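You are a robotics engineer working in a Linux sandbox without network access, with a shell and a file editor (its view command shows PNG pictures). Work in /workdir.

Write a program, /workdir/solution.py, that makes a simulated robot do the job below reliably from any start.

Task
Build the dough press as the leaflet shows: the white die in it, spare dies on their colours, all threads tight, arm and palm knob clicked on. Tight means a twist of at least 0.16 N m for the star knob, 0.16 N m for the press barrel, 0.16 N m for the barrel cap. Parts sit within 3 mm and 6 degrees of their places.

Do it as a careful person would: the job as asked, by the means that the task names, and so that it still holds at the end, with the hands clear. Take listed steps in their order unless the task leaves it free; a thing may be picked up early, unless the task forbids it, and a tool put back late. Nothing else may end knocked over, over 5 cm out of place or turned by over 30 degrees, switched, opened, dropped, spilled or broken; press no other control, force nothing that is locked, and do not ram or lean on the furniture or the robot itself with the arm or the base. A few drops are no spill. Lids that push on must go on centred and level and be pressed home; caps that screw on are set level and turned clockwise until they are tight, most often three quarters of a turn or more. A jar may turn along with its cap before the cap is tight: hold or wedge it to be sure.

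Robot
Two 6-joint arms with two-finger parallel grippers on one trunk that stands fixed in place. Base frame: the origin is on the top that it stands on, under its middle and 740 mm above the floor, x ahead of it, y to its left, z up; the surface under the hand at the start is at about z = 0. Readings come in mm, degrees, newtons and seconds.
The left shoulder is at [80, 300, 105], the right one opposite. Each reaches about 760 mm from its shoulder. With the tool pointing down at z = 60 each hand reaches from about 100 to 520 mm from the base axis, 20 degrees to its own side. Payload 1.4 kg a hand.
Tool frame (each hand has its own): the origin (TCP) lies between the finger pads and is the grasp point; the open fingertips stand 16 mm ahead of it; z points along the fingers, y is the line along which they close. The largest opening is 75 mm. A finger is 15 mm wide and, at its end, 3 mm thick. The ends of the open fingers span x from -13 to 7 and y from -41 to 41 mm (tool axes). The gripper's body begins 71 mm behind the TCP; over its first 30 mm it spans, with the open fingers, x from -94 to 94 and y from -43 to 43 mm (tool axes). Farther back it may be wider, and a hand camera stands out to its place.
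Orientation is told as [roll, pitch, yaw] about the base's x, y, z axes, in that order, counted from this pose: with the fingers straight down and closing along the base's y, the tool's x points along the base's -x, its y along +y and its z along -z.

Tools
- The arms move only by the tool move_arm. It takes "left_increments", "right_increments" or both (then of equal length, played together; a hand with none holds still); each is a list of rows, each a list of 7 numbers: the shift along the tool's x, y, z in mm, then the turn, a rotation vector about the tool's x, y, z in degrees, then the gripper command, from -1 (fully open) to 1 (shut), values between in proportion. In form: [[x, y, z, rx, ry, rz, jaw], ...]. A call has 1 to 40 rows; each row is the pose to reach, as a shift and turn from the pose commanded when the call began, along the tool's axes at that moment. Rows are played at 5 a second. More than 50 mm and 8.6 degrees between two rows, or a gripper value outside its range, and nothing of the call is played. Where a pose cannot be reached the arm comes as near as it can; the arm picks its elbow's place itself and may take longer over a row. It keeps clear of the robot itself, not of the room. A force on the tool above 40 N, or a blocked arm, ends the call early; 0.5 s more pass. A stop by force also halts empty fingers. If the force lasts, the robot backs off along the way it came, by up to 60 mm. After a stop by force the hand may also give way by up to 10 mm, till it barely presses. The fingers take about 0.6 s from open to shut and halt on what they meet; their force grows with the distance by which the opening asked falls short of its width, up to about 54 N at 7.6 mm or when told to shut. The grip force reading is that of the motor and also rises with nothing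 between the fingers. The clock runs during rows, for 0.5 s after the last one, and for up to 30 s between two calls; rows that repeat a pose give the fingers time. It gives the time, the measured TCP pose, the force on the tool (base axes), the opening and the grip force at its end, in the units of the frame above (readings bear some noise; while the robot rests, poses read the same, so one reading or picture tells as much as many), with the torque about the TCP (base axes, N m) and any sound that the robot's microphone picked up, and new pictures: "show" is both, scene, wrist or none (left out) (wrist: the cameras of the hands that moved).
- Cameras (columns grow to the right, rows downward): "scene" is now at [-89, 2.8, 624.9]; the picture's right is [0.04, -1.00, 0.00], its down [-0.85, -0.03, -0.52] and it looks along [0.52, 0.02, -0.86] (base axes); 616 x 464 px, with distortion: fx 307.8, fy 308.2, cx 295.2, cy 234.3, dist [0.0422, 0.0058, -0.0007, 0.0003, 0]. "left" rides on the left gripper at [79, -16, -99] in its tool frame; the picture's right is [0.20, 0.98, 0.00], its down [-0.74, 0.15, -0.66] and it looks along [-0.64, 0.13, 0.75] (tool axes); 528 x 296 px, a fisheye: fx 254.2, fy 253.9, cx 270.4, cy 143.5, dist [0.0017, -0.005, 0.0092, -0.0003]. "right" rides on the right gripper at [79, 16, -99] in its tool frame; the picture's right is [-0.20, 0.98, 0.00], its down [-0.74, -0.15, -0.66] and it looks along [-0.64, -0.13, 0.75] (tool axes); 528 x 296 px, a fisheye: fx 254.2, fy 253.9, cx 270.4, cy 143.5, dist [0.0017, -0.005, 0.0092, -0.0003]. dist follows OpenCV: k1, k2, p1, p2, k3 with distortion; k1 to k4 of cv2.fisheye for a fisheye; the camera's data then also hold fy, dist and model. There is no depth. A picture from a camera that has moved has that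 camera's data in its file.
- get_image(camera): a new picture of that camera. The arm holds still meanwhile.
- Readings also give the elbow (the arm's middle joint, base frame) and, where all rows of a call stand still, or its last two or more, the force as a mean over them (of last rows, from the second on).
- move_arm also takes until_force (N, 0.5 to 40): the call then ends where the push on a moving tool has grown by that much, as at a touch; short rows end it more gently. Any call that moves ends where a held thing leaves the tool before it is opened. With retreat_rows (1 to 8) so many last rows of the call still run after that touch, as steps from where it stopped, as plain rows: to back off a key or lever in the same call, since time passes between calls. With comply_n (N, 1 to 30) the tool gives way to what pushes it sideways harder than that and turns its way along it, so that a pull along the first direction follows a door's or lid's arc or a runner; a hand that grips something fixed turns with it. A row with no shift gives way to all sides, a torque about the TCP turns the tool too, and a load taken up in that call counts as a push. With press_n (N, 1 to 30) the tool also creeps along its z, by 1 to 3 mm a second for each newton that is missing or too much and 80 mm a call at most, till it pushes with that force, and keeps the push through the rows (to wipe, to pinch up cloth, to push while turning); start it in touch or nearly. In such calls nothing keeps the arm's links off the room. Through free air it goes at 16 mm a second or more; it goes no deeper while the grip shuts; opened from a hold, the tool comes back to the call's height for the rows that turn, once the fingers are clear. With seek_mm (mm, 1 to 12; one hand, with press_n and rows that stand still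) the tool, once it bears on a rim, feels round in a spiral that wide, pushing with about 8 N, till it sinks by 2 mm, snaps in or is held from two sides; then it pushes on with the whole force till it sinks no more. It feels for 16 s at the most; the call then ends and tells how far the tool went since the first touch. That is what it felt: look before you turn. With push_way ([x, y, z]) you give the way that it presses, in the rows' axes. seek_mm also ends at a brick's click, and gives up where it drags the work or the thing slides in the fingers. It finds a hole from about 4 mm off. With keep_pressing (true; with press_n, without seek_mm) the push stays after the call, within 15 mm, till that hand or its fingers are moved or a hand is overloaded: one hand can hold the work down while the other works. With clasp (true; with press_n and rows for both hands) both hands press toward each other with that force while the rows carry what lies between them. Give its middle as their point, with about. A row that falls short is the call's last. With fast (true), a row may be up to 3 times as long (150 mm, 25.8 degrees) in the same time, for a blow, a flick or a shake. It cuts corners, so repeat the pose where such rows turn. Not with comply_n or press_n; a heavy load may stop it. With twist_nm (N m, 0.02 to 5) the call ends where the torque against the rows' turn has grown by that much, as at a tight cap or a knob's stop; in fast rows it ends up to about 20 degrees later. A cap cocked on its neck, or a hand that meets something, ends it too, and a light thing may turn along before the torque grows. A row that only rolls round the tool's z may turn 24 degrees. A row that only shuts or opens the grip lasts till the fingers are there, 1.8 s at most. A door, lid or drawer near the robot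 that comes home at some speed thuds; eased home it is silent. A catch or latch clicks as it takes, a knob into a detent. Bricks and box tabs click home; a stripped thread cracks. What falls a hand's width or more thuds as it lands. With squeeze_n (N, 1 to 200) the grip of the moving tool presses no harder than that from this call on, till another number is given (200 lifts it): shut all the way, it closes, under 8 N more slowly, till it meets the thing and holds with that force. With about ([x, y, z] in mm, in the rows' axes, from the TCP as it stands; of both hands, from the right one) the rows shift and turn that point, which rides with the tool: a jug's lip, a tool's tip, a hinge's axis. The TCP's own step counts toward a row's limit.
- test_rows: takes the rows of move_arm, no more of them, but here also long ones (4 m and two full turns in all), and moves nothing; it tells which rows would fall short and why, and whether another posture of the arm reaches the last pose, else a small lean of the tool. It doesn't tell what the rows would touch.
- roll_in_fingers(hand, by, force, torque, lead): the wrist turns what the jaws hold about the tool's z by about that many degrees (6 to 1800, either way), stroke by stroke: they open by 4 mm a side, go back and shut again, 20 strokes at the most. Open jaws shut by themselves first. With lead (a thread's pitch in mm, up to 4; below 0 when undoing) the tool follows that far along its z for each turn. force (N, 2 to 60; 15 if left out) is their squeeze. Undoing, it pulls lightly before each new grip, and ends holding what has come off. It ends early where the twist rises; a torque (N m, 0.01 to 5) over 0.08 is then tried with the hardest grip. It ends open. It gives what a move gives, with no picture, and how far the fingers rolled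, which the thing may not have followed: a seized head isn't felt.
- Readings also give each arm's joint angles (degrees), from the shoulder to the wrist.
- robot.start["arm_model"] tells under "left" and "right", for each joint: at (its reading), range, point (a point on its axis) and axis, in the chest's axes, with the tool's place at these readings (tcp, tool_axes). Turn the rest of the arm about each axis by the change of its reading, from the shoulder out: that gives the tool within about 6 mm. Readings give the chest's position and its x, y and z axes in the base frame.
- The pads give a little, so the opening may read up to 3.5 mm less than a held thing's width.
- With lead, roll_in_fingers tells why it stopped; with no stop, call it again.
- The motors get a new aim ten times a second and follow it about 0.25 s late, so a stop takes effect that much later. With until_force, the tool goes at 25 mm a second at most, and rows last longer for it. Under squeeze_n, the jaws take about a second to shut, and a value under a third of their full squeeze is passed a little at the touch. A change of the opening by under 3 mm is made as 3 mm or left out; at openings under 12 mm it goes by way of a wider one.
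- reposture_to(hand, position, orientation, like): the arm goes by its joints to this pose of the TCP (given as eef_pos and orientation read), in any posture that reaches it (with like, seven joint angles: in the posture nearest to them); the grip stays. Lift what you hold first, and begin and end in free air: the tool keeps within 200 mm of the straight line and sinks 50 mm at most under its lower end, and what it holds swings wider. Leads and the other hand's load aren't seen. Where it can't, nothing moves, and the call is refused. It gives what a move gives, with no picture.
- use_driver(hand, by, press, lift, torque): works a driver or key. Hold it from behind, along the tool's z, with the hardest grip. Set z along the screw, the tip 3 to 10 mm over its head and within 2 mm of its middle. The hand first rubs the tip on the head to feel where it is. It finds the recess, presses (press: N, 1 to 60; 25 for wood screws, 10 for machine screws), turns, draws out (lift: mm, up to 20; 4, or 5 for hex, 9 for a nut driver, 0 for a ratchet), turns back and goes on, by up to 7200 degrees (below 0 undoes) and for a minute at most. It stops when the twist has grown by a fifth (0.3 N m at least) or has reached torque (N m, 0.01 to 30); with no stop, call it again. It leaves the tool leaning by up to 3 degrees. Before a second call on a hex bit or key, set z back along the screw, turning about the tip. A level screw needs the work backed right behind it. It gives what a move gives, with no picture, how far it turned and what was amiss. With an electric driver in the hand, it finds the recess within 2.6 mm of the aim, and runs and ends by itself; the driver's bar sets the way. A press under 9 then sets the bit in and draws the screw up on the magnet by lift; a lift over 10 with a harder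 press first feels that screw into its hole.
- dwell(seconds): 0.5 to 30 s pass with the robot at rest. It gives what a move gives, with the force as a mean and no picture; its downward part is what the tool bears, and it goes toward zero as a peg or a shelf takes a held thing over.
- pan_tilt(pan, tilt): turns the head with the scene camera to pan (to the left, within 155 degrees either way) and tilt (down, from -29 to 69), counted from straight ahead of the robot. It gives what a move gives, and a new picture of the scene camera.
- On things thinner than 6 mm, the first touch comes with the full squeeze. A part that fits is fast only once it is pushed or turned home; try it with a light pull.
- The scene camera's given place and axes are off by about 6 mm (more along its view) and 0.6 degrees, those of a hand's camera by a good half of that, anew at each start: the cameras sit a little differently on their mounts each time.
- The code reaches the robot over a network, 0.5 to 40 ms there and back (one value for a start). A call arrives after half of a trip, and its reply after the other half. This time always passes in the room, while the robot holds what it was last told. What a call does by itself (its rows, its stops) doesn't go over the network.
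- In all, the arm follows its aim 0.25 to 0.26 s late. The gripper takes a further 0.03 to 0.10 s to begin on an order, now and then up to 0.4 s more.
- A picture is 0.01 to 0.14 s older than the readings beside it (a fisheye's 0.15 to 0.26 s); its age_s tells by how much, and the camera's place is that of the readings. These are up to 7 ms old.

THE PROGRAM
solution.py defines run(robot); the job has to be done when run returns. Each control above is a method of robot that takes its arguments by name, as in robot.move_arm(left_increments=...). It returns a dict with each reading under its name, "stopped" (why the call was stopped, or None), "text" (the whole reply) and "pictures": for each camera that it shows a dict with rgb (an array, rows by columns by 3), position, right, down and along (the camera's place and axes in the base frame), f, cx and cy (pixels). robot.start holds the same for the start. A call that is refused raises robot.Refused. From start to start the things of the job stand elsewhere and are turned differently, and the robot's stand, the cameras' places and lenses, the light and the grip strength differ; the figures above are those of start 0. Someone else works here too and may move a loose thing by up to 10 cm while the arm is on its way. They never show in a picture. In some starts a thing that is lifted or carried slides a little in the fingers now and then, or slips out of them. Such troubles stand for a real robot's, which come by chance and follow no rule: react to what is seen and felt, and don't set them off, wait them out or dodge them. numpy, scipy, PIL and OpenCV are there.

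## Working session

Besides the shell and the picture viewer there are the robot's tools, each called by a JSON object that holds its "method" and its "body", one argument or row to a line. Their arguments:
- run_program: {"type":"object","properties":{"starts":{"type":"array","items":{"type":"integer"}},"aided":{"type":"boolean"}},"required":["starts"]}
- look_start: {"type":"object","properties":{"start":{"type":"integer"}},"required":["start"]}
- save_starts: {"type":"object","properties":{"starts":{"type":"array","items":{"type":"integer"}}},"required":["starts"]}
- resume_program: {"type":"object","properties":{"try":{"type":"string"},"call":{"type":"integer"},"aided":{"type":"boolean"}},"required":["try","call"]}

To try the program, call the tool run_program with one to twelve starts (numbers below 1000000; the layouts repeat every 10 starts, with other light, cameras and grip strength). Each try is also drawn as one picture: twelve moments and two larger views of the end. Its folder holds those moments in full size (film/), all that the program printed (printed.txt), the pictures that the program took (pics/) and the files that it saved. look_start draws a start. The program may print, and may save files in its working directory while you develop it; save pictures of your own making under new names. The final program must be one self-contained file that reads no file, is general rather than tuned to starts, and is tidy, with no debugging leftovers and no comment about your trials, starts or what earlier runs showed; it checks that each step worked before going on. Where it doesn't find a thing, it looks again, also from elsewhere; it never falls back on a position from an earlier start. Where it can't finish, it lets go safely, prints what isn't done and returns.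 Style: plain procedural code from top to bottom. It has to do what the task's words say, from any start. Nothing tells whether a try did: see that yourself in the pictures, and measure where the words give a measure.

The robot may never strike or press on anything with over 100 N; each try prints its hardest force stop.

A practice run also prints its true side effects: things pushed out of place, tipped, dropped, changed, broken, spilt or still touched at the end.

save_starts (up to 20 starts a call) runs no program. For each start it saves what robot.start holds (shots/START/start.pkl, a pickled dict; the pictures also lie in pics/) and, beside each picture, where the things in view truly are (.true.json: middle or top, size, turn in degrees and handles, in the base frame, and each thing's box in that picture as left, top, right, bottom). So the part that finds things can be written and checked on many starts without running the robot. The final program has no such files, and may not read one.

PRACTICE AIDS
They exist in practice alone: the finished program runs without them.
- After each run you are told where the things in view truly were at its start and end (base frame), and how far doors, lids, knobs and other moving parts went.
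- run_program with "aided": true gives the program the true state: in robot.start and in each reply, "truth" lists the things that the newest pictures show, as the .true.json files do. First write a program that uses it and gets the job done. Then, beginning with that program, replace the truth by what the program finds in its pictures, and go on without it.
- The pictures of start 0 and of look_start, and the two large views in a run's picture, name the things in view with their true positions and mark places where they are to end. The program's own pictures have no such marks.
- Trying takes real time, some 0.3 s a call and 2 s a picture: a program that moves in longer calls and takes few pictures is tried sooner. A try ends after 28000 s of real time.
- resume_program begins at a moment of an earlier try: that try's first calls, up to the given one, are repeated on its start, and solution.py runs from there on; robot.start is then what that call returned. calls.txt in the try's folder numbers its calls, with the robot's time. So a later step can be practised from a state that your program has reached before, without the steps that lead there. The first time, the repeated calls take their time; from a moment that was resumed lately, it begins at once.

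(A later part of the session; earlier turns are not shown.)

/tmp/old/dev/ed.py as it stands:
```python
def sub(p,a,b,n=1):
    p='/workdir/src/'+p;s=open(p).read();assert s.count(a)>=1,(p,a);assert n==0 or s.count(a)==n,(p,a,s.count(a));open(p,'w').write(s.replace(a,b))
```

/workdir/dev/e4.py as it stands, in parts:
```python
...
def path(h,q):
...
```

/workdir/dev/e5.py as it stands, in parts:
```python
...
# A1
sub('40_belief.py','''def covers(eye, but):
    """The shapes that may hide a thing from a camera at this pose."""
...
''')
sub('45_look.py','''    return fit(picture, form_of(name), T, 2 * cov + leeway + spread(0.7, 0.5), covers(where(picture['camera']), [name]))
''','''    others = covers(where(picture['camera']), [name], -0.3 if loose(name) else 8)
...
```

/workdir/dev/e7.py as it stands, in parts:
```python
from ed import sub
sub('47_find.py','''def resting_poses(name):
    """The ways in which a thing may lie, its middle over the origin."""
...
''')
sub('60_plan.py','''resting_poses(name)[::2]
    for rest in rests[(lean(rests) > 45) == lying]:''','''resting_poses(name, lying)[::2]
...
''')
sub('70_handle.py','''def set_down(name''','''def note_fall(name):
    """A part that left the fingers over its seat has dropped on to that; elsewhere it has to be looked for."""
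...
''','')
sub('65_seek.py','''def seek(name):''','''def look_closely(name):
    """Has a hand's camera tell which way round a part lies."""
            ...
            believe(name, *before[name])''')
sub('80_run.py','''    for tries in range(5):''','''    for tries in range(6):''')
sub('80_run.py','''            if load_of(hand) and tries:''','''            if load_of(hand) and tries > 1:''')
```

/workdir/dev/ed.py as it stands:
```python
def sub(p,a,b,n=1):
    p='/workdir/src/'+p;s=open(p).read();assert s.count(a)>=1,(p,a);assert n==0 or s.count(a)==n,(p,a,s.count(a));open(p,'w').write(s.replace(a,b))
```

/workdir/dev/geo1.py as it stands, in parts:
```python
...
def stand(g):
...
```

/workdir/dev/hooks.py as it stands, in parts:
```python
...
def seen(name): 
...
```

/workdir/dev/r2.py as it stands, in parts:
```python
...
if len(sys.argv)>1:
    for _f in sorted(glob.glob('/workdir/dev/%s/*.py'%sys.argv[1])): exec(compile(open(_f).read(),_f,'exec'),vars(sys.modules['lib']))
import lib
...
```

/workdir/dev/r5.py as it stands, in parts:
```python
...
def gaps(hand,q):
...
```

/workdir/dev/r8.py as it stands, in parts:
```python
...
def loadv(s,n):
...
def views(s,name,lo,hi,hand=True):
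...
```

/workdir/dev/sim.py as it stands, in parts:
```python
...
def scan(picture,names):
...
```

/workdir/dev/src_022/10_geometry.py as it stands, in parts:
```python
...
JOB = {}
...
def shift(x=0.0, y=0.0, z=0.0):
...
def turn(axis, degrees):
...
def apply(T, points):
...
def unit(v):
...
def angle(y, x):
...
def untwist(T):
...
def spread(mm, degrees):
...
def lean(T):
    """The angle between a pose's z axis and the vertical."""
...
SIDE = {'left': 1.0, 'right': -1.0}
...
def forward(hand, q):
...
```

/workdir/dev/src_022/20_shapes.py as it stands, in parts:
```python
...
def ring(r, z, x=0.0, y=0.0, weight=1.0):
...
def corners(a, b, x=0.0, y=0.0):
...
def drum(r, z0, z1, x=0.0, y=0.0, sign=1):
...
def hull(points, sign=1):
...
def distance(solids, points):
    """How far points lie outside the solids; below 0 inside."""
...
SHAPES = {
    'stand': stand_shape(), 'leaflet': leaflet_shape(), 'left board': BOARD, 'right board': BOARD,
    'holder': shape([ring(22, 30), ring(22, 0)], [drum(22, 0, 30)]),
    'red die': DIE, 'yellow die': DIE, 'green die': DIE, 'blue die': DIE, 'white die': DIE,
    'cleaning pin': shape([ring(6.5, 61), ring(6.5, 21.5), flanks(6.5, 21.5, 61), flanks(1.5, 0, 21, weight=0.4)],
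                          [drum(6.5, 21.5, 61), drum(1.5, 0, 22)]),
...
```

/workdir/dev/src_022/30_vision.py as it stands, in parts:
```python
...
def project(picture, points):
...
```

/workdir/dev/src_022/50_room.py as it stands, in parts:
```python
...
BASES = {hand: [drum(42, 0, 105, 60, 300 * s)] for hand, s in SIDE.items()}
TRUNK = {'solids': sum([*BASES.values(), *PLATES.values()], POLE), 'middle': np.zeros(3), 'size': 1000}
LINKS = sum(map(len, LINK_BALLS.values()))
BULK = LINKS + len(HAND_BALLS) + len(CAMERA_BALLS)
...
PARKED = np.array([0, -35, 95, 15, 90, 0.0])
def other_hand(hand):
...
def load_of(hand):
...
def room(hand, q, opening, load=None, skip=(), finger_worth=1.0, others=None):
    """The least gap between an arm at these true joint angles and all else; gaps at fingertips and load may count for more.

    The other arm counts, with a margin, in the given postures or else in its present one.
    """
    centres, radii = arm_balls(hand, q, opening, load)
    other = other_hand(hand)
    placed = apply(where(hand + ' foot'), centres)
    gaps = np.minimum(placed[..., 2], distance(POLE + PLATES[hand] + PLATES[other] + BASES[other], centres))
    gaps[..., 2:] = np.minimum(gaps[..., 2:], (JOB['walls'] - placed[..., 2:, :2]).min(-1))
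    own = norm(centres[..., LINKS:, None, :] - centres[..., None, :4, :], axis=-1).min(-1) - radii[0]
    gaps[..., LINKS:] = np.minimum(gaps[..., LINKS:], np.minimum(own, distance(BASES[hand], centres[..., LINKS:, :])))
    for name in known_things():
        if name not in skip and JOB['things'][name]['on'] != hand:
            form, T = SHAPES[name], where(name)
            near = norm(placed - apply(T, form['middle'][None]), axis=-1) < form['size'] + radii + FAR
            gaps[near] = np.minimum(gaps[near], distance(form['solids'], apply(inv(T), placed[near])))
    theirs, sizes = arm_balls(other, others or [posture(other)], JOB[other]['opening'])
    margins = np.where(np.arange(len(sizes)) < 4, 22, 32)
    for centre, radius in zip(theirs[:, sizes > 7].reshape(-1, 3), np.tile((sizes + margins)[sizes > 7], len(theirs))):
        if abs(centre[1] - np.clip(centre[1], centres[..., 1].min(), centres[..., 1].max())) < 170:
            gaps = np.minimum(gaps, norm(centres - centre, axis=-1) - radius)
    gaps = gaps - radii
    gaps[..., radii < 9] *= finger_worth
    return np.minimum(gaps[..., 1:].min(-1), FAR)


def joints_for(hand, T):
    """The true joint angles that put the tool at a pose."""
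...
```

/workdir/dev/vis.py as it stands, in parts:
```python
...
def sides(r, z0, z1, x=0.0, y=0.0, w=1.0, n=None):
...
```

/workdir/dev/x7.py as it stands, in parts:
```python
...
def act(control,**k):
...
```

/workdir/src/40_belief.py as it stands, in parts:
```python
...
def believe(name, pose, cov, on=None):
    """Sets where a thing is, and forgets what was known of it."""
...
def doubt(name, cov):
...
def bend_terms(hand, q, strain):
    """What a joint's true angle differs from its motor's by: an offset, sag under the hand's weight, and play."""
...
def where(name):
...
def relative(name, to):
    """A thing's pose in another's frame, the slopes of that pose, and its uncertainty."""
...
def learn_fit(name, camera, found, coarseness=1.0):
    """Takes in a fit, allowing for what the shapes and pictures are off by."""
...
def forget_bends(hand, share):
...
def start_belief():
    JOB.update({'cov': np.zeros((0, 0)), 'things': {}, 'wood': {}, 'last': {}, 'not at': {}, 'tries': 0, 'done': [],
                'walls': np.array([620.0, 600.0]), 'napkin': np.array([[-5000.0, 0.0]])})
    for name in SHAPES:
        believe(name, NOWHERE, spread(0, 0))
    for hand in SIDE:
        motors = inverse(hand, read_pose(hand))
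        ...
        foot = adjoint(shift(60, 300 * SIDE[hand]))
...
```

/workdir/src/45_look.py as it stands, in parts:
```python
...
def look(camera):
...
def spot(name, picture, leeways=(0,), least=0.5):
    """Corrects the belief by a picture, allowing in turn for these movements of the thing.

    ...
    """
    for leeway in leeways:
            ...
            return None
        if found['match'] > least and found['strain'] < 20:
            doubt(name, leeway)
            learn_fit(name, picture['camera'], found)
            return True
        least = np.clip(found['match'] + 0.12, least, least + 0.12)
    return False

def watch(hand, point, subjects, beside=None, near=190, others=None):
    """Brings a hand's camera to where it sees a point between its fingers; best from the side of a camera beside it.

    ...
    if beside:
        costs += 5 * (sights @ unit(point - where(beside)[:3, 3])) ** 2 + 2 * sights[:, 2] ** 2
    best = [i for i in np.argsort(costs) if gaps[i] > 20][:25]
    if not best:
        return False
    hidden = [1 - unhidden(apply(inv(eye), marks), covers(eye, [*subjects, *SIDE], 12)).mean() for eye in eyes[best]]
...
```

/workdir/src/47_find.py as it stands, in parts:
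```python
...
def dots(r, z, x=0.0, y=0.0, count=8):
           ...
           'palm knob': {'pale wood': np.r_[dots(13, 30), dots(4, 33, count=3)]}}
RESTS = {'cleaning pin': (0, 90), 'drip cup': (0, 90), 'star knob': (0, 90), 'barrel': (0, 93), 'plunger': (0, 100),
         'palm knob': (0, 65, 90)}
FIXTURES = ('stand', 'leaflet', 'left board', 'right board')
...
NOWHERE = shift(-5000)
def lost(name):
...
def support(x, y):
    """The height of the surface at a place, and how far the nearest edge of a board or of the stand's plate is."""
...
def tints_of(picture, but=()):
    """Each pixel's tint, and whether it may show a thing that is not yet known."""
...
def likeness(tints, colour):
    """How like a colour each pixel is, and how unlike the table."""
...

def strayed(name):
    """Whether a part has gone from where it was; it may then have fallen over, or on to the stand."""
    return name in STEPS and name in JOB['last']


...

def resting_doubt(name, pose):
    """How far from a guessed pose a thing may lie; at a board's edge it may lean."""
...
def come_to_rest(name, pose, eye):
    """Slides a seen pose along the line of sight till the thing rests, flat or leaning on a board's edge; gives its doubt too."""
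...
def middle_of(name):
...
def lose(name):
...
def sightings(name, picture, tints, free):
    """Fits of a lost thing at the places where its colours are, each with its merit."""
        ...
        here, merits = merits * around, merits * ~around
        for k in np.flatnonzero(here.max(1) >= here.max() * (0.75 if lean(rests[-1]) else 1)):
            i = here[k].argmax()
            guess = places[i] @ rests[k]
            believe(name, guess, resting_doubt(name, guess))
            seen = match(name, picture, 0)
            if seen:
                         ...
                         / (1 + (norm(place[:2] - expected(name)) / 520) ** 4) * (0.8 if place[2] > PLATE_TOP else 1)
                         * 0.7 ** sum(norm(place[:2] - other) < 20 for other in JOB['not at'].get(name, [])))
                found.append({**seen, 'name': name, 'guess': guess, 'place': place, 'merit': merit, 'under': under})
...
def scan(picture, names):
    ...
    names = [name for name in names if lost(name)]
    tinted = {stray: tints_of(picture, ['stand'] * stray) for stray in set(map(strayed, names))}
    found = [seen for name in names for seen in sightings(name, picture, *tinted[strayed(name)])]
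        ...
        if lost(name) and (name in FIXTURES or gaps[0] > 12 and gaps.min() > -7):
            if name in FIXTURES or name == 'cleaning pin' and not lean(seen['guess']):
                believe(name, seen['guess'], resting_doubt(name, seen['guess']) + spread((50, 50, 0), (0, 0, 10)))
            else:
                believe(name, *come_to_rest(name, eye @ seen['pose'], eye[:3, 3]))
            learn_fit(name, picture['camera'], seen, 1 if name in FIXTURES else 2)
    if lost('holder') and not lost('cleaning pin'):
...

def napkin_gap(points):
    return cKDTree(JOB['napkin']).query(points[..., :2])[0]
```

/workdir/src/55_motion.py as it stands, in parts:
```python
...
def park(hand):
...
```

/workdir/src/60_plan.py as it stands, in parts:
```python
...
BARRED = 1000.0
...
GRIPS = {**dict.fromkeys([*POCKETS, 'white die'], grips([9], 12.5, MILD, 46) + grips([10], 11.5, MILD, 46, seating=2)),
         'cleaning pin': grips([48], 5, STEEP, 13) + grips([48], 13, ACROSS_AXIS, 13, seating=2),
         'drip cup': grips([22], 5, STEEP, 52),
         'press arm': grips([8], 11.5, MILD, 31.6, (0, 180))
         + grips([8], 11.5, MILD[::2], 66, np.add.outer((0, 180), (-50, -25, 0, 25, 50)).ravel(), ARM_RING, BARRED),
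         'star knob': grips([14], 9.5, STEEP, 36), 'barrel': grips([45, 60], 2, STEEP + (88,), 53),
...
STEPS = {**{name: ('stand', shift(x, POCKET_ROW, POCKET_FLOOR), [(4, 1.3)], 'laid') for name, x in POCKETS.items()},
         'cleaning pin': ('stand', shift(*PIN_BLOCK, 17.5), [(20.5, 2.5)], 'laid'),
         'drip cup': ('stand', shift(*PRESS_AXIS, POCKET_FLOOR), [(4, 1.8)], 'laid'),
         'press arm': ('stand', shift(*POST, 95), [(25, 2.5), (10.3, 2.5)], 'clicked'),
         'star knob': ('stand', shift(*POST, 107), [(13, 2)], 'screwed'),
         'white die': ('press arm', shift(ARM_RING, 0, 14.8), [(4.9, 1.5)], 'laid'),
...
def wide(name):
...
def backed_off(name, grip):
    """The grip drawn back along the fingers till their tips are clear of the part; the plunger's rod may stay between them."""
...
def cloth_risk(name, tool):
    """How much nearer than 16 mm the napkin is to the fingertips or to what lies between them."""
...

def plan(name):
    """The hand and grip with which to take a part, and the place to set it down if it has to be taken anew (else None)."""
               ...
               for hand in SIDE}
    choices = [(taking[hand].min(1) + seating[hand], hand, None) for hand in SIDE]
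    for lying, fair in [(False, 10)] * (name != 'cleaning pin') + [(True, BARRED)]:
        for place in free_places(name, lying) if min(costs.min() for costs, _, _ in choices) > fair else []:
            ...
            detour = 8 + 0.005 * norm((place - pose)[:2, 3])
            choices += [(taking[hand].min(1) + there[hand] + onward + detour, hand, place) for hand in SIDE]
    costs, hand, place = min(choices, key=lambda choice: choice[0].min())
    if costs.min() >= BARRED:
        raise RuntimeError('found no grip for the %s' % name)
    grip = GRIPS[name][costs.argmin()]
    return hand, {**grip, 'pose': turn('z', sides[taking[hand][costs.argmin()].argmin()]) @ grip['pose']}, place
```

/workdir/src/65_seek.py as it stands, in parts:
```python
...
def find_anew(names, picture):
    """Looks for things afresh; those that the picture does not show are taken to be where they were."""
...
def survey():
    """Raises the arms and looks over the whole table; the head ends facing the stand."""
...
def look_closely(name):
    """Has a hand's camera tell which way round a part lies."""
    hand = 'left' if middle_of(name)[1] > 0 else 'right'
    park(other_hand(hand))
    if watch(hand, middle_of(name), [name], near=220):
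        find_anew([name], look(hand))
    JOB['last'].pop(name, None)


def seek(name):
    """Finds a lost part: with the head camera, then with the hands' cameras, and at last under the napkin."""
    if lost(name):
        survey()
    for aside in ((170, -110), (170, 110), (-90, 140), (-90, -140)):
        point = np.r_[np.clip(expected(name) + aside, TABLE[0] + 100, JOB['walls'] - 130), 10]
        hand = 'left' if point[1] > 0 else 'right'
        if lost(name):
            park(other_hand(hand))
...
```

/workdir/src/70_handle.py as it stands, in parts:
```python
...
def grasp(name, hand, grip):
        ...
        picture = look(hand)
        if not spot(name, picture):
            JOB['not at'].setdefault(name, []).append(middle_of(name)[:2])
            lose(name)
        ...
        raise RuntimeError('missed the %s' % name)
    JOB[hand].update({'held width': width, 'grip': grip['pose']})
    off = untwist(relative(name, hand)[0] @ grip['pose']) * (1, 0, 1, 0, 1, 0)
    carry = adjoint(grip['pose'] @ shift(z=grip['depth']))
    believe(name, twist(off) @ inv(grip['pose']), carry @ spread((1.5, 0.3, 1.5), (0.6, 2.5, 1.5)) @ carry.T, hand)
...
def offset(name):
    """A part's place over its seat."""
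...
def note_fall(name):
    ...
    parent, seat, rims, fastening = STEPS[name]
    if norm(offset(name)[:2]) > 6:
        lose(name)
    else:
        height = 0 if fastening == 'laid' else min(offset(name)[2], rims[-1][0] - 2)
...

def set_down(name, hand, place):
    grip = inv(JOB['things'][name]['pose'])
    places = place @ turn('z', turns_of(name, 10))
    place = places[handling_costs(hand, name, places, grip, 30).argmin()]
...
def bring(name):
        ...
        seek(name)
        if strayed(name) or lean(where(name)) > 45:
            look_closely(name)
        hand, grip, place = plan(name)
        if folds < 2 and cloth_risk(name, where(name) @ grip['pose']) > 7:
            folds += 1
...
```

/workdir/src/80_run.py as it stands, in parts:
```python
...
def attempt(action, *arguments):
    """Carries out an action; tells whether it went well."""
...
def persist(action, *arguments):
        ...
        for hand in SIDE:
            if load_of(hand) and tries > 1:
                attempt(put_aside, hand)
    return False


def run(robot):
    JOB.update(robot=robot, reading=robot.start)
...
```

View /tmp/a.png

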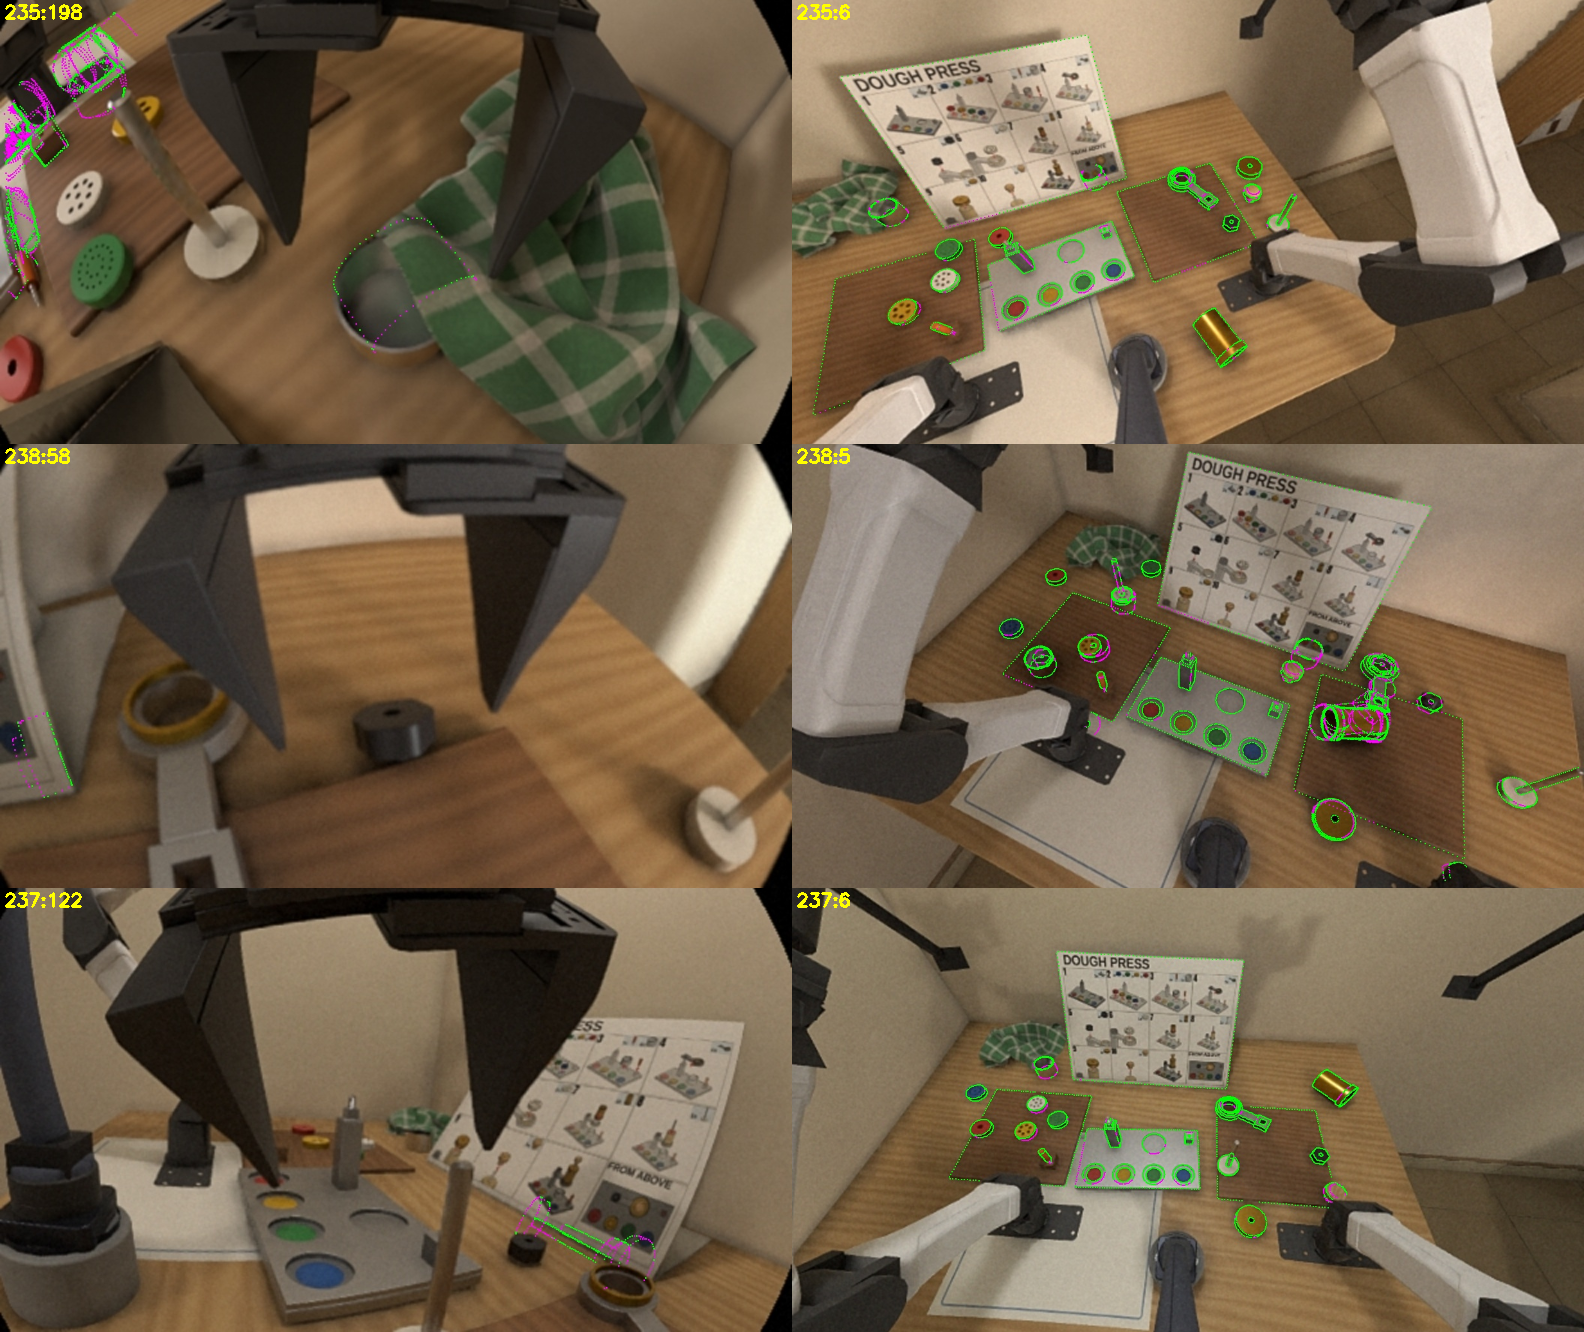

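```bash
cd /workdir/dev; cp -r ../src src_023; cat > /tmp/p1.py <<'E'
import sys;sys.path.insert(0,'/workdir/dev')
from ed import sub
# --- fallen parts
sub('40_belief.py',"'last': {}, 'not at': {}, 'tries': 0, 'done': [],","'last': {}, 'not at': {}, 'fallen': set(), 'tries': 0, 'done': [],")
sub('47_find.py','''RESTS = {'cleaning pin': (0, 90), 'drip cup': (0, 90), 'star knob': (0, 90), 'barrel': (0, 93), 'plunger': (0, 100),
         'palm knob': (0, 65, 90)}''','''RESTS = {'cleaning pin': (0, 90), 'star knob': (0, 90), 'barrel': (0, 93), 'plunger': (0, 100), 'palm knob': (0, 65, 90)}''')
sub('47_find.py','''def strayed(name):
    """Whether a part has gone from where it was; it may then have fallen over, or on to the stand."""
    return name in STEPS and name in JOB['last']
''','''def fallen(name):
    """Whether a part has slipped or gone missing; it may then lie on its side, or on the stand's plate."""
    return name in JOB['fallen']


def mark(pose, name):
    """A thing's place and lean, as one point."""
    return np.r_[apply(pose, SHAPES[name]['middle'][None])[0, :2], lean(pose) / 2]
''')
sub('47_find.py','strayed(name)','fallen(name)',0)
sub('47_find.py','set(map(strayed, names))','set(map(fallen, names))')
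sub('47_find.py','''{stray: tints_of(picture, ['stand'] * stray) for stray in''','''{down: tints_of(picture, ['stand'] * down) for down in''')
sub('47_find.py','''* 0.7 ** sum(norm(place[:2] - other) < 20 for other in JOB['not at'].get(name, [])))''','''* 0.7 ** sum(norm(mark(guess, name) - other) < 20 for other in JOB['not at'].get(name, [])))''')
sub('70_handle.py',"append(middle_of(name)[:2])","append(mark(where(name), name))")
sub('70_handle.py','''    if norm(offset(name)[:2]) > 6:
        lose(name)''','''    if norm(offset(name)[:2]) > 6:
        JOB['fallen'].add(name)
        lose(name)''')
sub('70_handle.py','''    JOB[hand].update({'held width': width, 'grip': grip['pose']})
''','''    JOB[hand].update({'held width': width, 'grip': grip['pose']})
    JOB['fallen'].discard(name)
''')
sub('65_seek.py','''    if lost(name):
        survey()
    for aside in''','''    if lost(name):
        survey()
    if lost(name) and name in JOB['last'] and not fallen(name):
        JOB['fallen'].add(name)
        survey()
    for aside in''')
sub('65_seek.py','''    """Has a hand's camera tell which way round a part lies."""
    hand = 'left' if middle_of(name)[1] > 0 else 'right'
    park(other_hand(hand))
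    if watch(hand, middle_of(name), [name], near=220):
        find_anew([name], look(hand))
    JOB['last'].pop(name, None)
''','''    """Has a hand's camera find out how a part lies; tells whether the napkin lies on it."""
    hand = 'left' if middle_of(name)[1] > 0 else 'right'
    park(other_hand(hand))
    if not watch(hand, middle_of(name), [name], near=220):
        return False
    picture = look(hand)
    if napkin_gap(middle_of(name)) < 70 and napkin_share(name, picture) > 0.15:
        return True
    find_anew([name], picture)
    return False
''')
sub('47_find.py','''def napkin_gap(points):''','''def napkin_share(name, picture):
    """How much of a part's top has the napkin's colour."""
    points = apply(relative(name, picture['camera'])[0], np.vstack([dots(r, 2 * SHAPES[name]['middle'][2], count=r) for r in (6, 12, 18)]))
    cloth = likeness(tints_of(picture)[0], 'napkin').astype(np.float32)
    return (cv2.remap(cloth, project(picture, points)[None].astype(np.float32), None, cv2.INTER_LINEAR) > 0.6).mean()


def napkin_gap(points):''')
sub('70_handle.py','''        if strayed(name) or lean(where(name)) > 45:
            look_closely(name)
        hand, grip, place = plan(name)
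        if folds < 2 and cloth_risk(name, where(name) @ grip['pose']) > 7:''','''        doubtful = fallen(name) or name in JOB['not at'] or lean(where(name)) > 5 or napkin_gap(middle_of(name)) < 70
        covered = doubtful and look_closely(name)
        hand, grip, place = plan(name)
        if folds < 2 and (covered or cloth_risk(name, where(name) @ grip['pose']) > 7):''')
sub('70_handle.py',"    JOB['fallen'].discard(name)\n","    JOB['fallen'].discard(name)\n    JOB['not at'].pop(name, None)\n")
# --- steep views
sub('45_look.py','''        costs += 5 * (sights @ unit(point - where(beside)[:3, 3])) ** 2 + 2 * sights[:, 2] ** 2
''','''        costs += 5 * (sights @ unit(point - where(beside)[:3, 3])) ** 2 + 2 * sights[:, 2] ** 2
    else:
        costs += 8 * (1 + sights[:, 2]) ** 2
''')
sub('45_look.py','''between its fingers; best from the side of a camera beside it.''','''between its fingers: from above, or across another camera's view.''')
# --- spot
sub('45_look.py','''        if found['match'] > least and found['strain'] < 20:
            doubt(name, leeway)
            learn_fit(name, picture['camera'], found)
            return True
        least = np.clip(found['match'] + 0.12, least, least + 0.12)
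''','''        if found['match'] < least or found['strain'] > 20:
            least = np.clip(found['match'] + 0.12, least, least + 0.12)
        elif found['strain'] < 10 or leeway is leeways[-1]:
            doubt(name, leeway)
            learn_fit(name, picture['camera'], found)
            return True
''')
sub('70_handle.py',"        if not spot(name, picture):\n            JOB['not at']","        if not spot(name, picture, (0, spread(5, 7))):\n            JOB['not at']")
# --- park before setting down
sub('70_handle.py','''def set_down(name, hand, place):
''','''def set_down(name, hand, place):
    park(other_hand(hand))
''')
# --- recalibrate
sub('80_run.py','''            if load_of(hand) and tries > 1:
                attempt(put_aside, hand)
''','''            if load_of(hand) and tries > 1:
                attempt(put_aside, hand)
            if not load_of(hand) and tries in (2, 4):
                forget_bends(hand, 0.4)
                attempt(calibrate, hand)
''')
# --- body zone
sub('50_room.py','''LINKS = sum(''','''SHUNNED = [drum(48, 0, 80)] + [hull([(x, y, z) for x, y in corners(30, 115, 60, 300 * s) for z in (0, 35)]
                                    + [*ring(56, 88, 60, 300 * s)[::10, :3]]) for s in SIDE.values()]
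LINKS = sum(''')
sub('50_room.py','''    gaps[..., LINKS:] = np.minimum(gaps[..., LINKS:], np.minimum(own, distance(BASES[hand], centres[..., LINKS:, :])))
''','''    wary = np.maximum(np.minimum(own - 10, distance(SHUNNED, centres[..., LINKS:, :])), radii[LINKS:] + 1)
    gaps[..., LINKS:] = np.min([gaps[..., LINKS:], own, wary, distance(BASES[hand], centres[..., LINKS:, :])], 0)
''')
sub('50_room.py','''    The other arm counts, with a margin, in the given postures or else in its present one.
''','''    The other arm counts, with a margin, in the given postures or else in its present one. The zones round the robot's
    feet, which it may refuse to enter, count as a narrow gap.
''')
sub('60_plan.py','''def plan(name):''','''def meets_body(hand, name, grip):
    """Whether the robot would stop short of a grip, or of places close by, to keep clear of itself."""
    arm, at, margin = JOB[hand], where(name) @ grip, max(0, 9 - 3 * JOB['tries'])
    q = joints_for(hand, np.array([where(name) @ backed_off(name, grip), *(shift(*dots(margin, 0, count=4).T) @ at), shift(z=30) @ at]))
    q = q - bend_terms(hand, q[1], 0) @ arm['bends']
    poses = forward(hand, np.r_[np.linspace(arm['command'], q[0], 14)[:-1], q])
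    rows = np.c_[untwist(inv(poses[0]) @ poses[1:]), np.full(len(poses) - 1, 1 - wide(name) / 37.5)]
    return "robot's body" in act('test_rows', **{hand + '_increments': rows.tolist()})['text']


def plan(name):''')
sub('60_plan.py','''    choices = [(taking[hand].min(1) + seating[hand], hand, None) for hand in SIDE]
''','''    choices = [(taking[hand] + seating[hand][:, None], hand, None) for hand in SIDE]
''')
sub('60_plan.py','''            choices += [(taking[hand].min(1) + there[hand] + onward + detour, hand, place) for hand in SIDE]
    costs, hand, place = min(choices, key=lambda choice: choice[0].min())
    if costs.min() >= BARRED:
        raise RuntimeError('found no grip for the %s' % name)
    grip = GRIPS[name][costs.argmin()]
    return hand, {**grip, 'pose': turn('z', sides[taking[hand][costs.argmin()].argmin()]) @ grip['pose']}, place
''','''            choices += [(taking[hand] + there[hand][:, None] + onward + detour, hand, place) for hand in SIDE]
    for _ in range(40):
        costs, hand, place = min(choices, key=lambda choice: choice[0].min())
        if costs.min() >= BARRED:
            break
        style, side = np.unravel_index(costs.argmin(), costs.shape)
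        grip = {**GRIPS[name][style], 'pose': turn('z', sides[side]) @ GRIPS[name][style]['pose']}
        if room(hand, joints_for(hand, pose @ grip['pose']), 75, only_body=True) > 30 or not meets_body(hand, name, grip['pose']):
            return hand, grip, place
        for costs, other, _ in choices:
            costs[style, side] += BARRED * (other == hand)
    raise RuntimeError('found no grip for the %s' % name)
''')
sub('60_plan.py',"room(hand, joints_for(hand, pose @ grip['pose']), 75, only_body=True) > 30 or not meets_body","not meets_body")
E
python3 /tmp/p1.py; grep -n "strayed" ../src/*.py; cat ds.py r2.py
```

```text
../src/50_room.py:97:    strayed = np.minimum(along, 1 - along)[:, 0] * len(along) * 4
../src/50_room.py:98:    wanted = np.minimum(32, np.where(along[:, 0] < 0.5, ends[0], ends[1]) + strayed)
from lib import *
HEAD={1:-123,2:-170,3:-46,4:73,5:12,6:79,7:45,8:-66,9:120}
def setup(r,start):
    JOB.clear();JOB.update(reading=start);start_belief();JOB['reading']=r
    for h in SIDE: JOB[h]['motors']=JOB[h]['command']=JOB[h]['seen at']=inverse(h,read_pose(h)) if abs(inverse(h,read_pose(h))-np.delete(r[h+'_joint angles'],2)).max()<5 else np.array(np.delete(r[h+'_joint angles'],2))
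def tpose(i,n,t):
    P=true_pose(n,t)
    if n=='cleaning pin':P=shift(*t['centre'][:2],8.5)
    if n=='barrel' and t.get('tilt',0)>45:P=shift(*t['centre'])@turn('z',HEAD[i])@turn('y',93)@shift(z=-42.5)
    return P
LT={}
def lt(i):
    if i not in LT:
        T=layout_truth(i);T.update(truths({'truth':json.load(open(f'../shots/{i}/pics/000_scene.true.json'))['things']}));LT[i]=T
    return LT[i]
def starts():
    for s in [*range(20),*range(100,120)]:
        r=pickle.load(open(f'../shots/{s}/start.pkl','rb'))
        for c in ('scene','left','right'):
            yield s,c,r,r,r['pictures'][c],truths({'truth':json.load(open(f'../shots/{s}/pics/000_{c}.true.json'))['things']})
def surveys():
    for i,run in enumerate(SURVEY):
        st=pickle.load(open(f'../shots/{i}/start.pkl','rb'))
        for p in load(run):
            if p['cam']!='scene':
                st={'pictures':{h:p for h in SIDE},**{k:v for k,v in p['r'].items() if k!='pictures'}}
                o='left' if p['cam']=='right' else 'right'
                for k in('_eef_pos','_orientation'): st[o+k]=st[p['cam']+k]
            else: st=pickle.load(open(f'../shots/{i}/start.pkl','rb'))
            yield 20+i,p['cam'],st,p['r'],{k:v for k,v in p.items() if k not in('r','truth')},p['truth']
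import sys,glob
from ds import *
if len(sys.argv)>1:
    for _f in sorted(glob.glob('/workdir/dev/%s/*.py'%sys.argv[1])): exec(compile(open(_f).read(),_f,'exec'),vars(sys.modules['lib']))
import lib
SV,ST,LTS=pickle.load(open('/tmp/ds.pkl','rb'))
for i in range(10):
    t0=time.process_time()
    for j,(s,c,st,r,p,Tp) in enumerate([d for d in SV if d[1]=='scene'][2*i:2*i+2]):
        if j==0:
            J=lib.JOB;J.clear();J.update(reading=st);lib.start_belief();J['reading']=r
            for h in SIDE: J[h]['motors']=J[h]['command']=J[h]['seen at']=np.array(np.delete(r[h+'_joint angles'],2)) if len(r[h+'_joint angles'])==7 else inverse(h,lib.read_pose(h))
        pic=lib.take_in(c,p);lib.look_over(pic)
    L=lt(i);o=[]
    for n in STEPS:
        if lib.lost(n): o.append(n+' LOST');continue
        if n not in L: o.append(n+' ?');continue
        t=L[n];c=apply(lib.where(n),np.array([[53.5*(n=='press arm'),0,t['size'][2]/2]]))[0];e=norm((c-t['centre'])[:2]);dt=lean(lib.where(n))-t.get('tilt',0)
        if e>11 or abs(dt)>7: o.append('%s %.0f/%.0f'%(n,e,dt))
    B=lib.where('barrel')
    print(i,o,'barrel head',round(angle(B[1,2],B[0,2])),HEAD.get(i),'%.1fs'%(time.process_time()-t0),list(lib.JOB['last']),flush=True)
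```

```bash
cd /workdir/dev; python3 - <<'E'
from ed import sub
sub('60_plan.py',"np.r_[np.linspace(arm['command'], q[0], 14)[:-1], q]","np.r_[np.linspace(arm['command'], PARKED, 10)[:-1], np.linspace(PARKED, q[0], 14)[:-1], q]")
E
cat > r9.py <<'E'
from r8 import *
def trial(s,name,ns,fall=False):
    for n in ns:
        pic,T=loadv(s,n);t=T[name];JOB['not at']={};JOB['last'][name]=np.array(t['centre'][:2])+5.;believe(name,NOWHERE,spread(0,0))
        if fall: JOB['fallen'].add(name)
        t0=time.process_time()
        f=sorted(sightings(name,pic,*tints_of(pic,['stand']*fall)),key=lambda f:-f['merit'])[:2]
        scan(pic,[name]);d=norm(where(pic['camera'])[:3,3]-t['centre'])
        print(s,n,pic['camera'][:5],'d %d'%d,'true tilt',t.get('tilt',0),[(round(x['merit'],2),round(x['match'],2),round(lean(where(pic['camera'])@x['pose']))) for x in f],'->',None if lost(name) else ((middle_of(name)-t['centre']).round(),round(lean(where(name)))),'%.1fs'%(time.process_time()-t0),flush=True)
if __name__=='__main__':
    trial(238,'star knob',views(238,'star knob',3,120,False)[:6]+views(238,'star knob',55,186)[:10])
    trial(237,'plunger',views(237,'plunger',3,146,False)[:5]+views(237,'plunger',120,146))
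E
OMP_NUM_THREADS=1 python3 r9.py
```

```text
238 5 scene d 846 true tilt 29 [(np.float64(0.51), np.float64(0.64), 13), (np.float64(0.36), np.float64(0.6), 2)] -> (array([-10.,  14.,   3.]), 9) 1.3s
238 6 scene d 836 true tilt 29 [(np.float64(0.55), np.float64(0.7), 18), (np.float64(0.07), np.float64(0.49), 0)] -> (array([-8.,  4., -0.]), 15) 1.4s
238 28 scene d 847 true tilt 29 [(np.float64(0.53), np.float64(0.67), 17), (np.float64(0.1), np.float64(0.81), 8)] -> (array([-9., -1., -1.]), 14) 1.2s
238 29 scene d 837 true tilt 29 [(np.float64(0.6), np.float64(0.74), 36), (np.float64(0.19), np.float64(0.58), 0)] -> (array([-4., -3., -3.]), 8) 1.3s
238 60 scene d 848 true tilt 29 [(np.float64(0.53), np.float64(0.64), 17), (np.float64(0.49), np.float64(0.61), 16)] -> (array([-6., -1., -2.]), 13) 1.3s
238 61 scene d 831 true tilt 29 [(np.float64(0.5), np.float64(0.73), 20), (np.float64(0.12), np.float64(0.42), 0)] -> (array([-8., -1., -1.]), 14) 1.3s
238 55 right d 409 true tilt 29 [(np.float64(0.23), np.float64(0.41), 4), (np.float64(0.18), np.float64(0.4), 11)] -> None 1.1s
238 58 right d 165 true tilt 29 [(np.float64(0.34), np.float64(0.39), 12), (np.float64(0.11), np.float64(0.24), 1)] -> None 0.9s
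238 64 right d 242 true tilt 29 [(np.float64(0.6), np.float64(0.69), 27), (np.float64(0.39), np.float64(0.4), 4)] -> (array([-2., -4., -0.]), 27) 1.1s
238 66 right d 184 true tilt 29 [(np.float64(0.48), np.float64(0.52), 14)] -> (array([-3., -5., -3.]), 8) 0.8s
238 71 right d 239 true tilt 29 [(np.float64(0.48), np.float64(0.53), 2), (np.float64(0.15), np.float64(0.26), 2)] -> (array([-14.,  -2.,   3.]), 2) 1.0s
238 73 right d 183 true tilt 29 [(np.float64(0.46), np.float64(0.51), 6)] -> (array([-4., -3., -2.]), 2) 0.8s
238 79 right d 201 true tilt 29 [(np.float64(0.45), np.float64(0.77), 17), (np.float64(0.16), np.float64(0.26), 1)] -> (array([-8., -5.,  0.]), 19) 0.8s
238 81 right d 211 true tilt 29 [(np.float64(0.57), np.float64(0.6), 4), (np.float64(0.08), np.float64(0.2), 1)] -> (array([-4., -3., -2.]), 1) 0.8s
238 83 right d 324 true tilt 29 [(np.float64(0.1), np.float64(0.34), 1), (np.float64(0.07), np.float64(0.58), 1)] -> None 1.2s
238 85 right d 285 true tilt 29 [(np.float64(0.47), np.float64(0.52), 12), (np.float64(0.41), np.float64(0.45), 22)] -> (array([-6., -4., -3.]), 9) 0.9s
237 5 scene d 639 true tilt 0 [(np.float64(0.65), np.float64(0.83), 2), (np.float64(0.42), np.float64(0.63), 28)] -> (array([ 2.,  1., -1.]), 1) 1.5s
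237 6 scene d 637 true tilt 0 [(np.float64(0.81), np.float64(0.87), 22), (np.float64(0.4), np.float64(0.63), 22)] -> (array([-15.,   3.,  -3.]), 14) 1.5s
237 30 scene d 639 true tilt 0 [(np.float64(0.8), np.float64(0.86), 21), (np.float64(0.25), np.float64(0.48), 18)] -> (array([ 3.,  1., -2.]), 11) 1.5s
237 31 scene d 632 true tilt 0 [(np.float64(0.62), np.float64(0.81), 1), (np.float64(0.29), np.float64(0.53), 5)] -> (array([ 9., -6., -1.]), 0) 1.6s
237 46 scene d 639 true tilt 0 [(np.float64(0.63), np.float64(0.83), 1), (np.float64(0.22), np.float64(0.38), 26)] -> (array([ 9., -3., -1.]), 1) 1.5s
237 122 right d 175 true tilt 0 [(np.float64(0.21), np.float64(0.32), 11), (np.float64(0.19), np.float64(0.28), 19)] -> None 1.2s
237 127 right d 181 true tilt 0 [(np.float64(0.51), np.float64(0.85), 1), (np.float64(0.15), np.float64(0.39), 20)] -> (array([ 9., -4., -1.]), 1) 1.4s
237 134 right d 183 true tilt 0 [(np.float64(0.51), np.float64(0.86), 1), (np.float64(0.5), np.float64(0.86), 1)] -> (array([ 9., -5., -1.]), 1) 1.3s
237 141 right d 180 true tilt 0 [(np.float64(0.59), np.float64(0.85), 2), (np.float64(0.18), np.float64(0.44), 35)] -> (array([ 9., -2., -1.]), 1) 1.4s
```

```bash
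cd /workdir/dev; python3 - <<'E'
from ed import sub
sub('47_find.py','''def resting_doubt(name, pose):''','''def leaning_poses(name, pose):
    """A guessed pose, and those in which the part would lean if an edge is under it."""
    centre, rim = apply(pose, SHAPES[name]['middle'][None])[0], dots(min(SHAPES[name]['size'], 26), 0, count=24)
    downhill = -support(*(centre + rim)[:, :2].T)[0] @ rim
    if name in FIXTURES or lean(pose) or norm(downhill) < 1:
        return [pose]
    axes = shift(*centre) @ turn('z', angle(downhill[1], downhill[0]))
    return axes @ turn('y', np.arange(0, 700 / SHAPES[name]['size'], 14)) @ inv(axes) @ pose


def resting_doubt(name, pose):''')
sub('47_find.py','''        for k in np.flatnonzero(here.max(1) >= here.max() * (0.75 if lean(rests[-1]) else 1)):
            i = here[k].argmax()
            guess = places[i] @ rests[k]
            believe(name, guess, resting_doubt(name, guess))
''','''        likely = np.flatnonzero(here.max(1) >= here.max() * (0.75 if lean(rests[-1]) else 1))
        for i, guess in [(i, guess) for k, i in zip(likely, here[likely].argmax(1)) for guess in leaning_poses(name, places[i] @ rests[k])]:
            believe(name, guess, resting_doubt(name, guess))
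''')
sub('47_find.py','''            if name in FIXTURES or name == 'cleaning pin' and not lean(seen['guess']):
                believe(name, seen['guess'], resting_doubt(name, seen['guess']) + spread((50, 50, 0), (0, 0, 10)))
            else:
                believe(name, *come_to_rest(name, eye @ seen['pose'], eye[:3, 3]))
''','''            if name in FIXTURES or name == 'cleaning pin' and lean(seen['guess']) < 45:
                believe(name, seen['guess'], resting_doubt(name, seen['guess']) + spread((50, 50, 0), (0, 0, 10)))
            else:
                believe(name, *come_to_rest(name, eye @ seen['pose'], eye[:3, 3]))
                doubt(name, spread(1, 8) * (norm(seen['pose'][:3, 3]) < 350))
''')
sub('47_find.py',"if name in FIXTURES or lean(pose) or norm(downhill) < 1:","if name in (*FIXTURES, 'cleaning pin') or lean(pose) or norm(downhill) < 1:")
sub('47_find.py',"name == 'cleaning pin' and lean(seen['guess']) < 45","name == 'cleaning pin' and not lean(seen['guess'])")
E
OMP_NUM_THREADS=1 python3 r9.py | sed 's/np.float64//g'
```

```text
238 5 scene d 847 true tilt 29 [((0.53), (0.73), 28), ((0.52), (0.73), 28)] -> (array([-2.,  8.,  0.]), 27) 1.5s
238 6 scene d 836 true tilt 29 [((0.55), (0.7), 18), ((0.53), (0.69), 15)] -> (array([-8.,  4., -0.]), 15) 1.5s
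238 28 scene d 847 true tilt 29 [((0.53), (0.67), 17), ((0.53), (0.64), 21)] -> (array([-9., -1., -1.]), 14) 1.6s
238 29 scene d 837 true tilt 29 [((0.6), (0.74), 36), ((0.51), (0.69), 11)] -> (array([-4., -3., -3.]), 8) 1.6s
238 60 scene d 848 true tilt 29 [((0.53), (0.64), 17), ((0.52), (0.74), 28)] -> (array([-6., -1., -2.]), 13) 1.8s
238 61 scene d 831 true tilt 29 [((0.55), (0.7), 15), ((0.5), (0.73), 20)] -> (array([-9., -0., -1.]), 11) 1.7s
238 55 right d 409 true tilt 29 [((0.27), (0.57), 23), ((0.23), (0.41), 4)] -> None 1.6s
238 58 right d 165 true tilt 29 [((0.62), (0.7), 29), ((0.62), (0.7), 30)] -> (array([-2., -3., -3.]), 29) 1.1s
238 64 right d 241 true tilt 29 [((0.6), (0.69), 27), ((0.59), (0.68), 27)] -> (array([-2., -4., -0.]), 27) 1.4s
238 66 right d 183 true tilt 29 [((0.69), (0.72), 31), ((0.61), (0.64), 27)] -> (array([-3., -4., -3.]), 30) 0.9s
238 71 right d 240 true tilt 29 [((0.58), (0.71), 29), ((0.48), (0.53), 2)] -> (array([-3., -3., -3.]), 29) 1.2s
238 73 right d 183 true tilt 29 [((0.66), (0.75), 30), ((0.49), (0.54), 2)] -> (array([-3., -2., -3.]), 29) 1.0s
238 79 right d 202 true tilt 29 [((0.57), (0.82), 29), ((0.45), (0.77), 18)] -> (array([-1., -3., -3.]), 29) 0.9s
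238 81 right d 211 true tilt 29 [((0.67), (0.74), 31), ((0.58), (0.6), 3)] -> (array([-3., -3., -3.]), 31) 1.0s
238 83 right d 324 true tilt 29 [((0.1), (0.34), 1), ((0.09), (0.56), 14)] -> None 1.2s
238 85 right d 285 true tilt 29 [((0.54), (0.59), 6), ((0.52), (0.64), 30)] -> (array([-9., -4.,  1.]), 6) 1.2s
237 5 scene d 639 true tilt 0 [((0.65), (0.83), 2), ((0.42), (0.63), 28)] -> (array([ 2.,  1., -1.]), 1) 1.5s
237 6 scene d 637 true tilt 0 [((0.81), (0.87), 22), ((0.4), (0.63), 22)] -> (array([-15.,   3.,  -3.]), 14) 1.5s
237 30 scene d 639 true tilt 0 [((0.8), (0.86), 21), ((0.25), (0.48), 18)] -> (array([ 3.,  1., -2.]), 11) 1.5s
237 31 scene d 632 true tilt 0 [((0.62), (0.81), 1), ((0.29), (0.53), 5)] -> (array([ 9., -6., -1.]), 0) 1.6s
237 46 scene d 639 true tilt 0 [((0.63), (0.83), 1), ((0.22), (0.38), 26)] -> (array([ 9., -3., -1.]), 1) 1.6s
237 122 right d 175 true tilt 0 [((0.21), (0.32), 11), ((0.19), (0.28), 19)] -> None 1.4s
237 127 right d 181 true tilt 0 [((0.51), (0.85), 1), ((0.15), (0.39), 20)] -> (array([10., -4., -1.]), 1) 1.4s
237 134 right d 182 true tilt 0 [((0.51), (0.86), 2), ((0.5), (0.86), 1)] -> (array([ 9., -5., -1.]), 2) 1.4s
237 141 right d 180 true tilt 0 [((0.59), (0.85), 2), ((0.18), (0.44), 35)] -> (array([ 9., -2., -1.]), 2) 1.4s
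```

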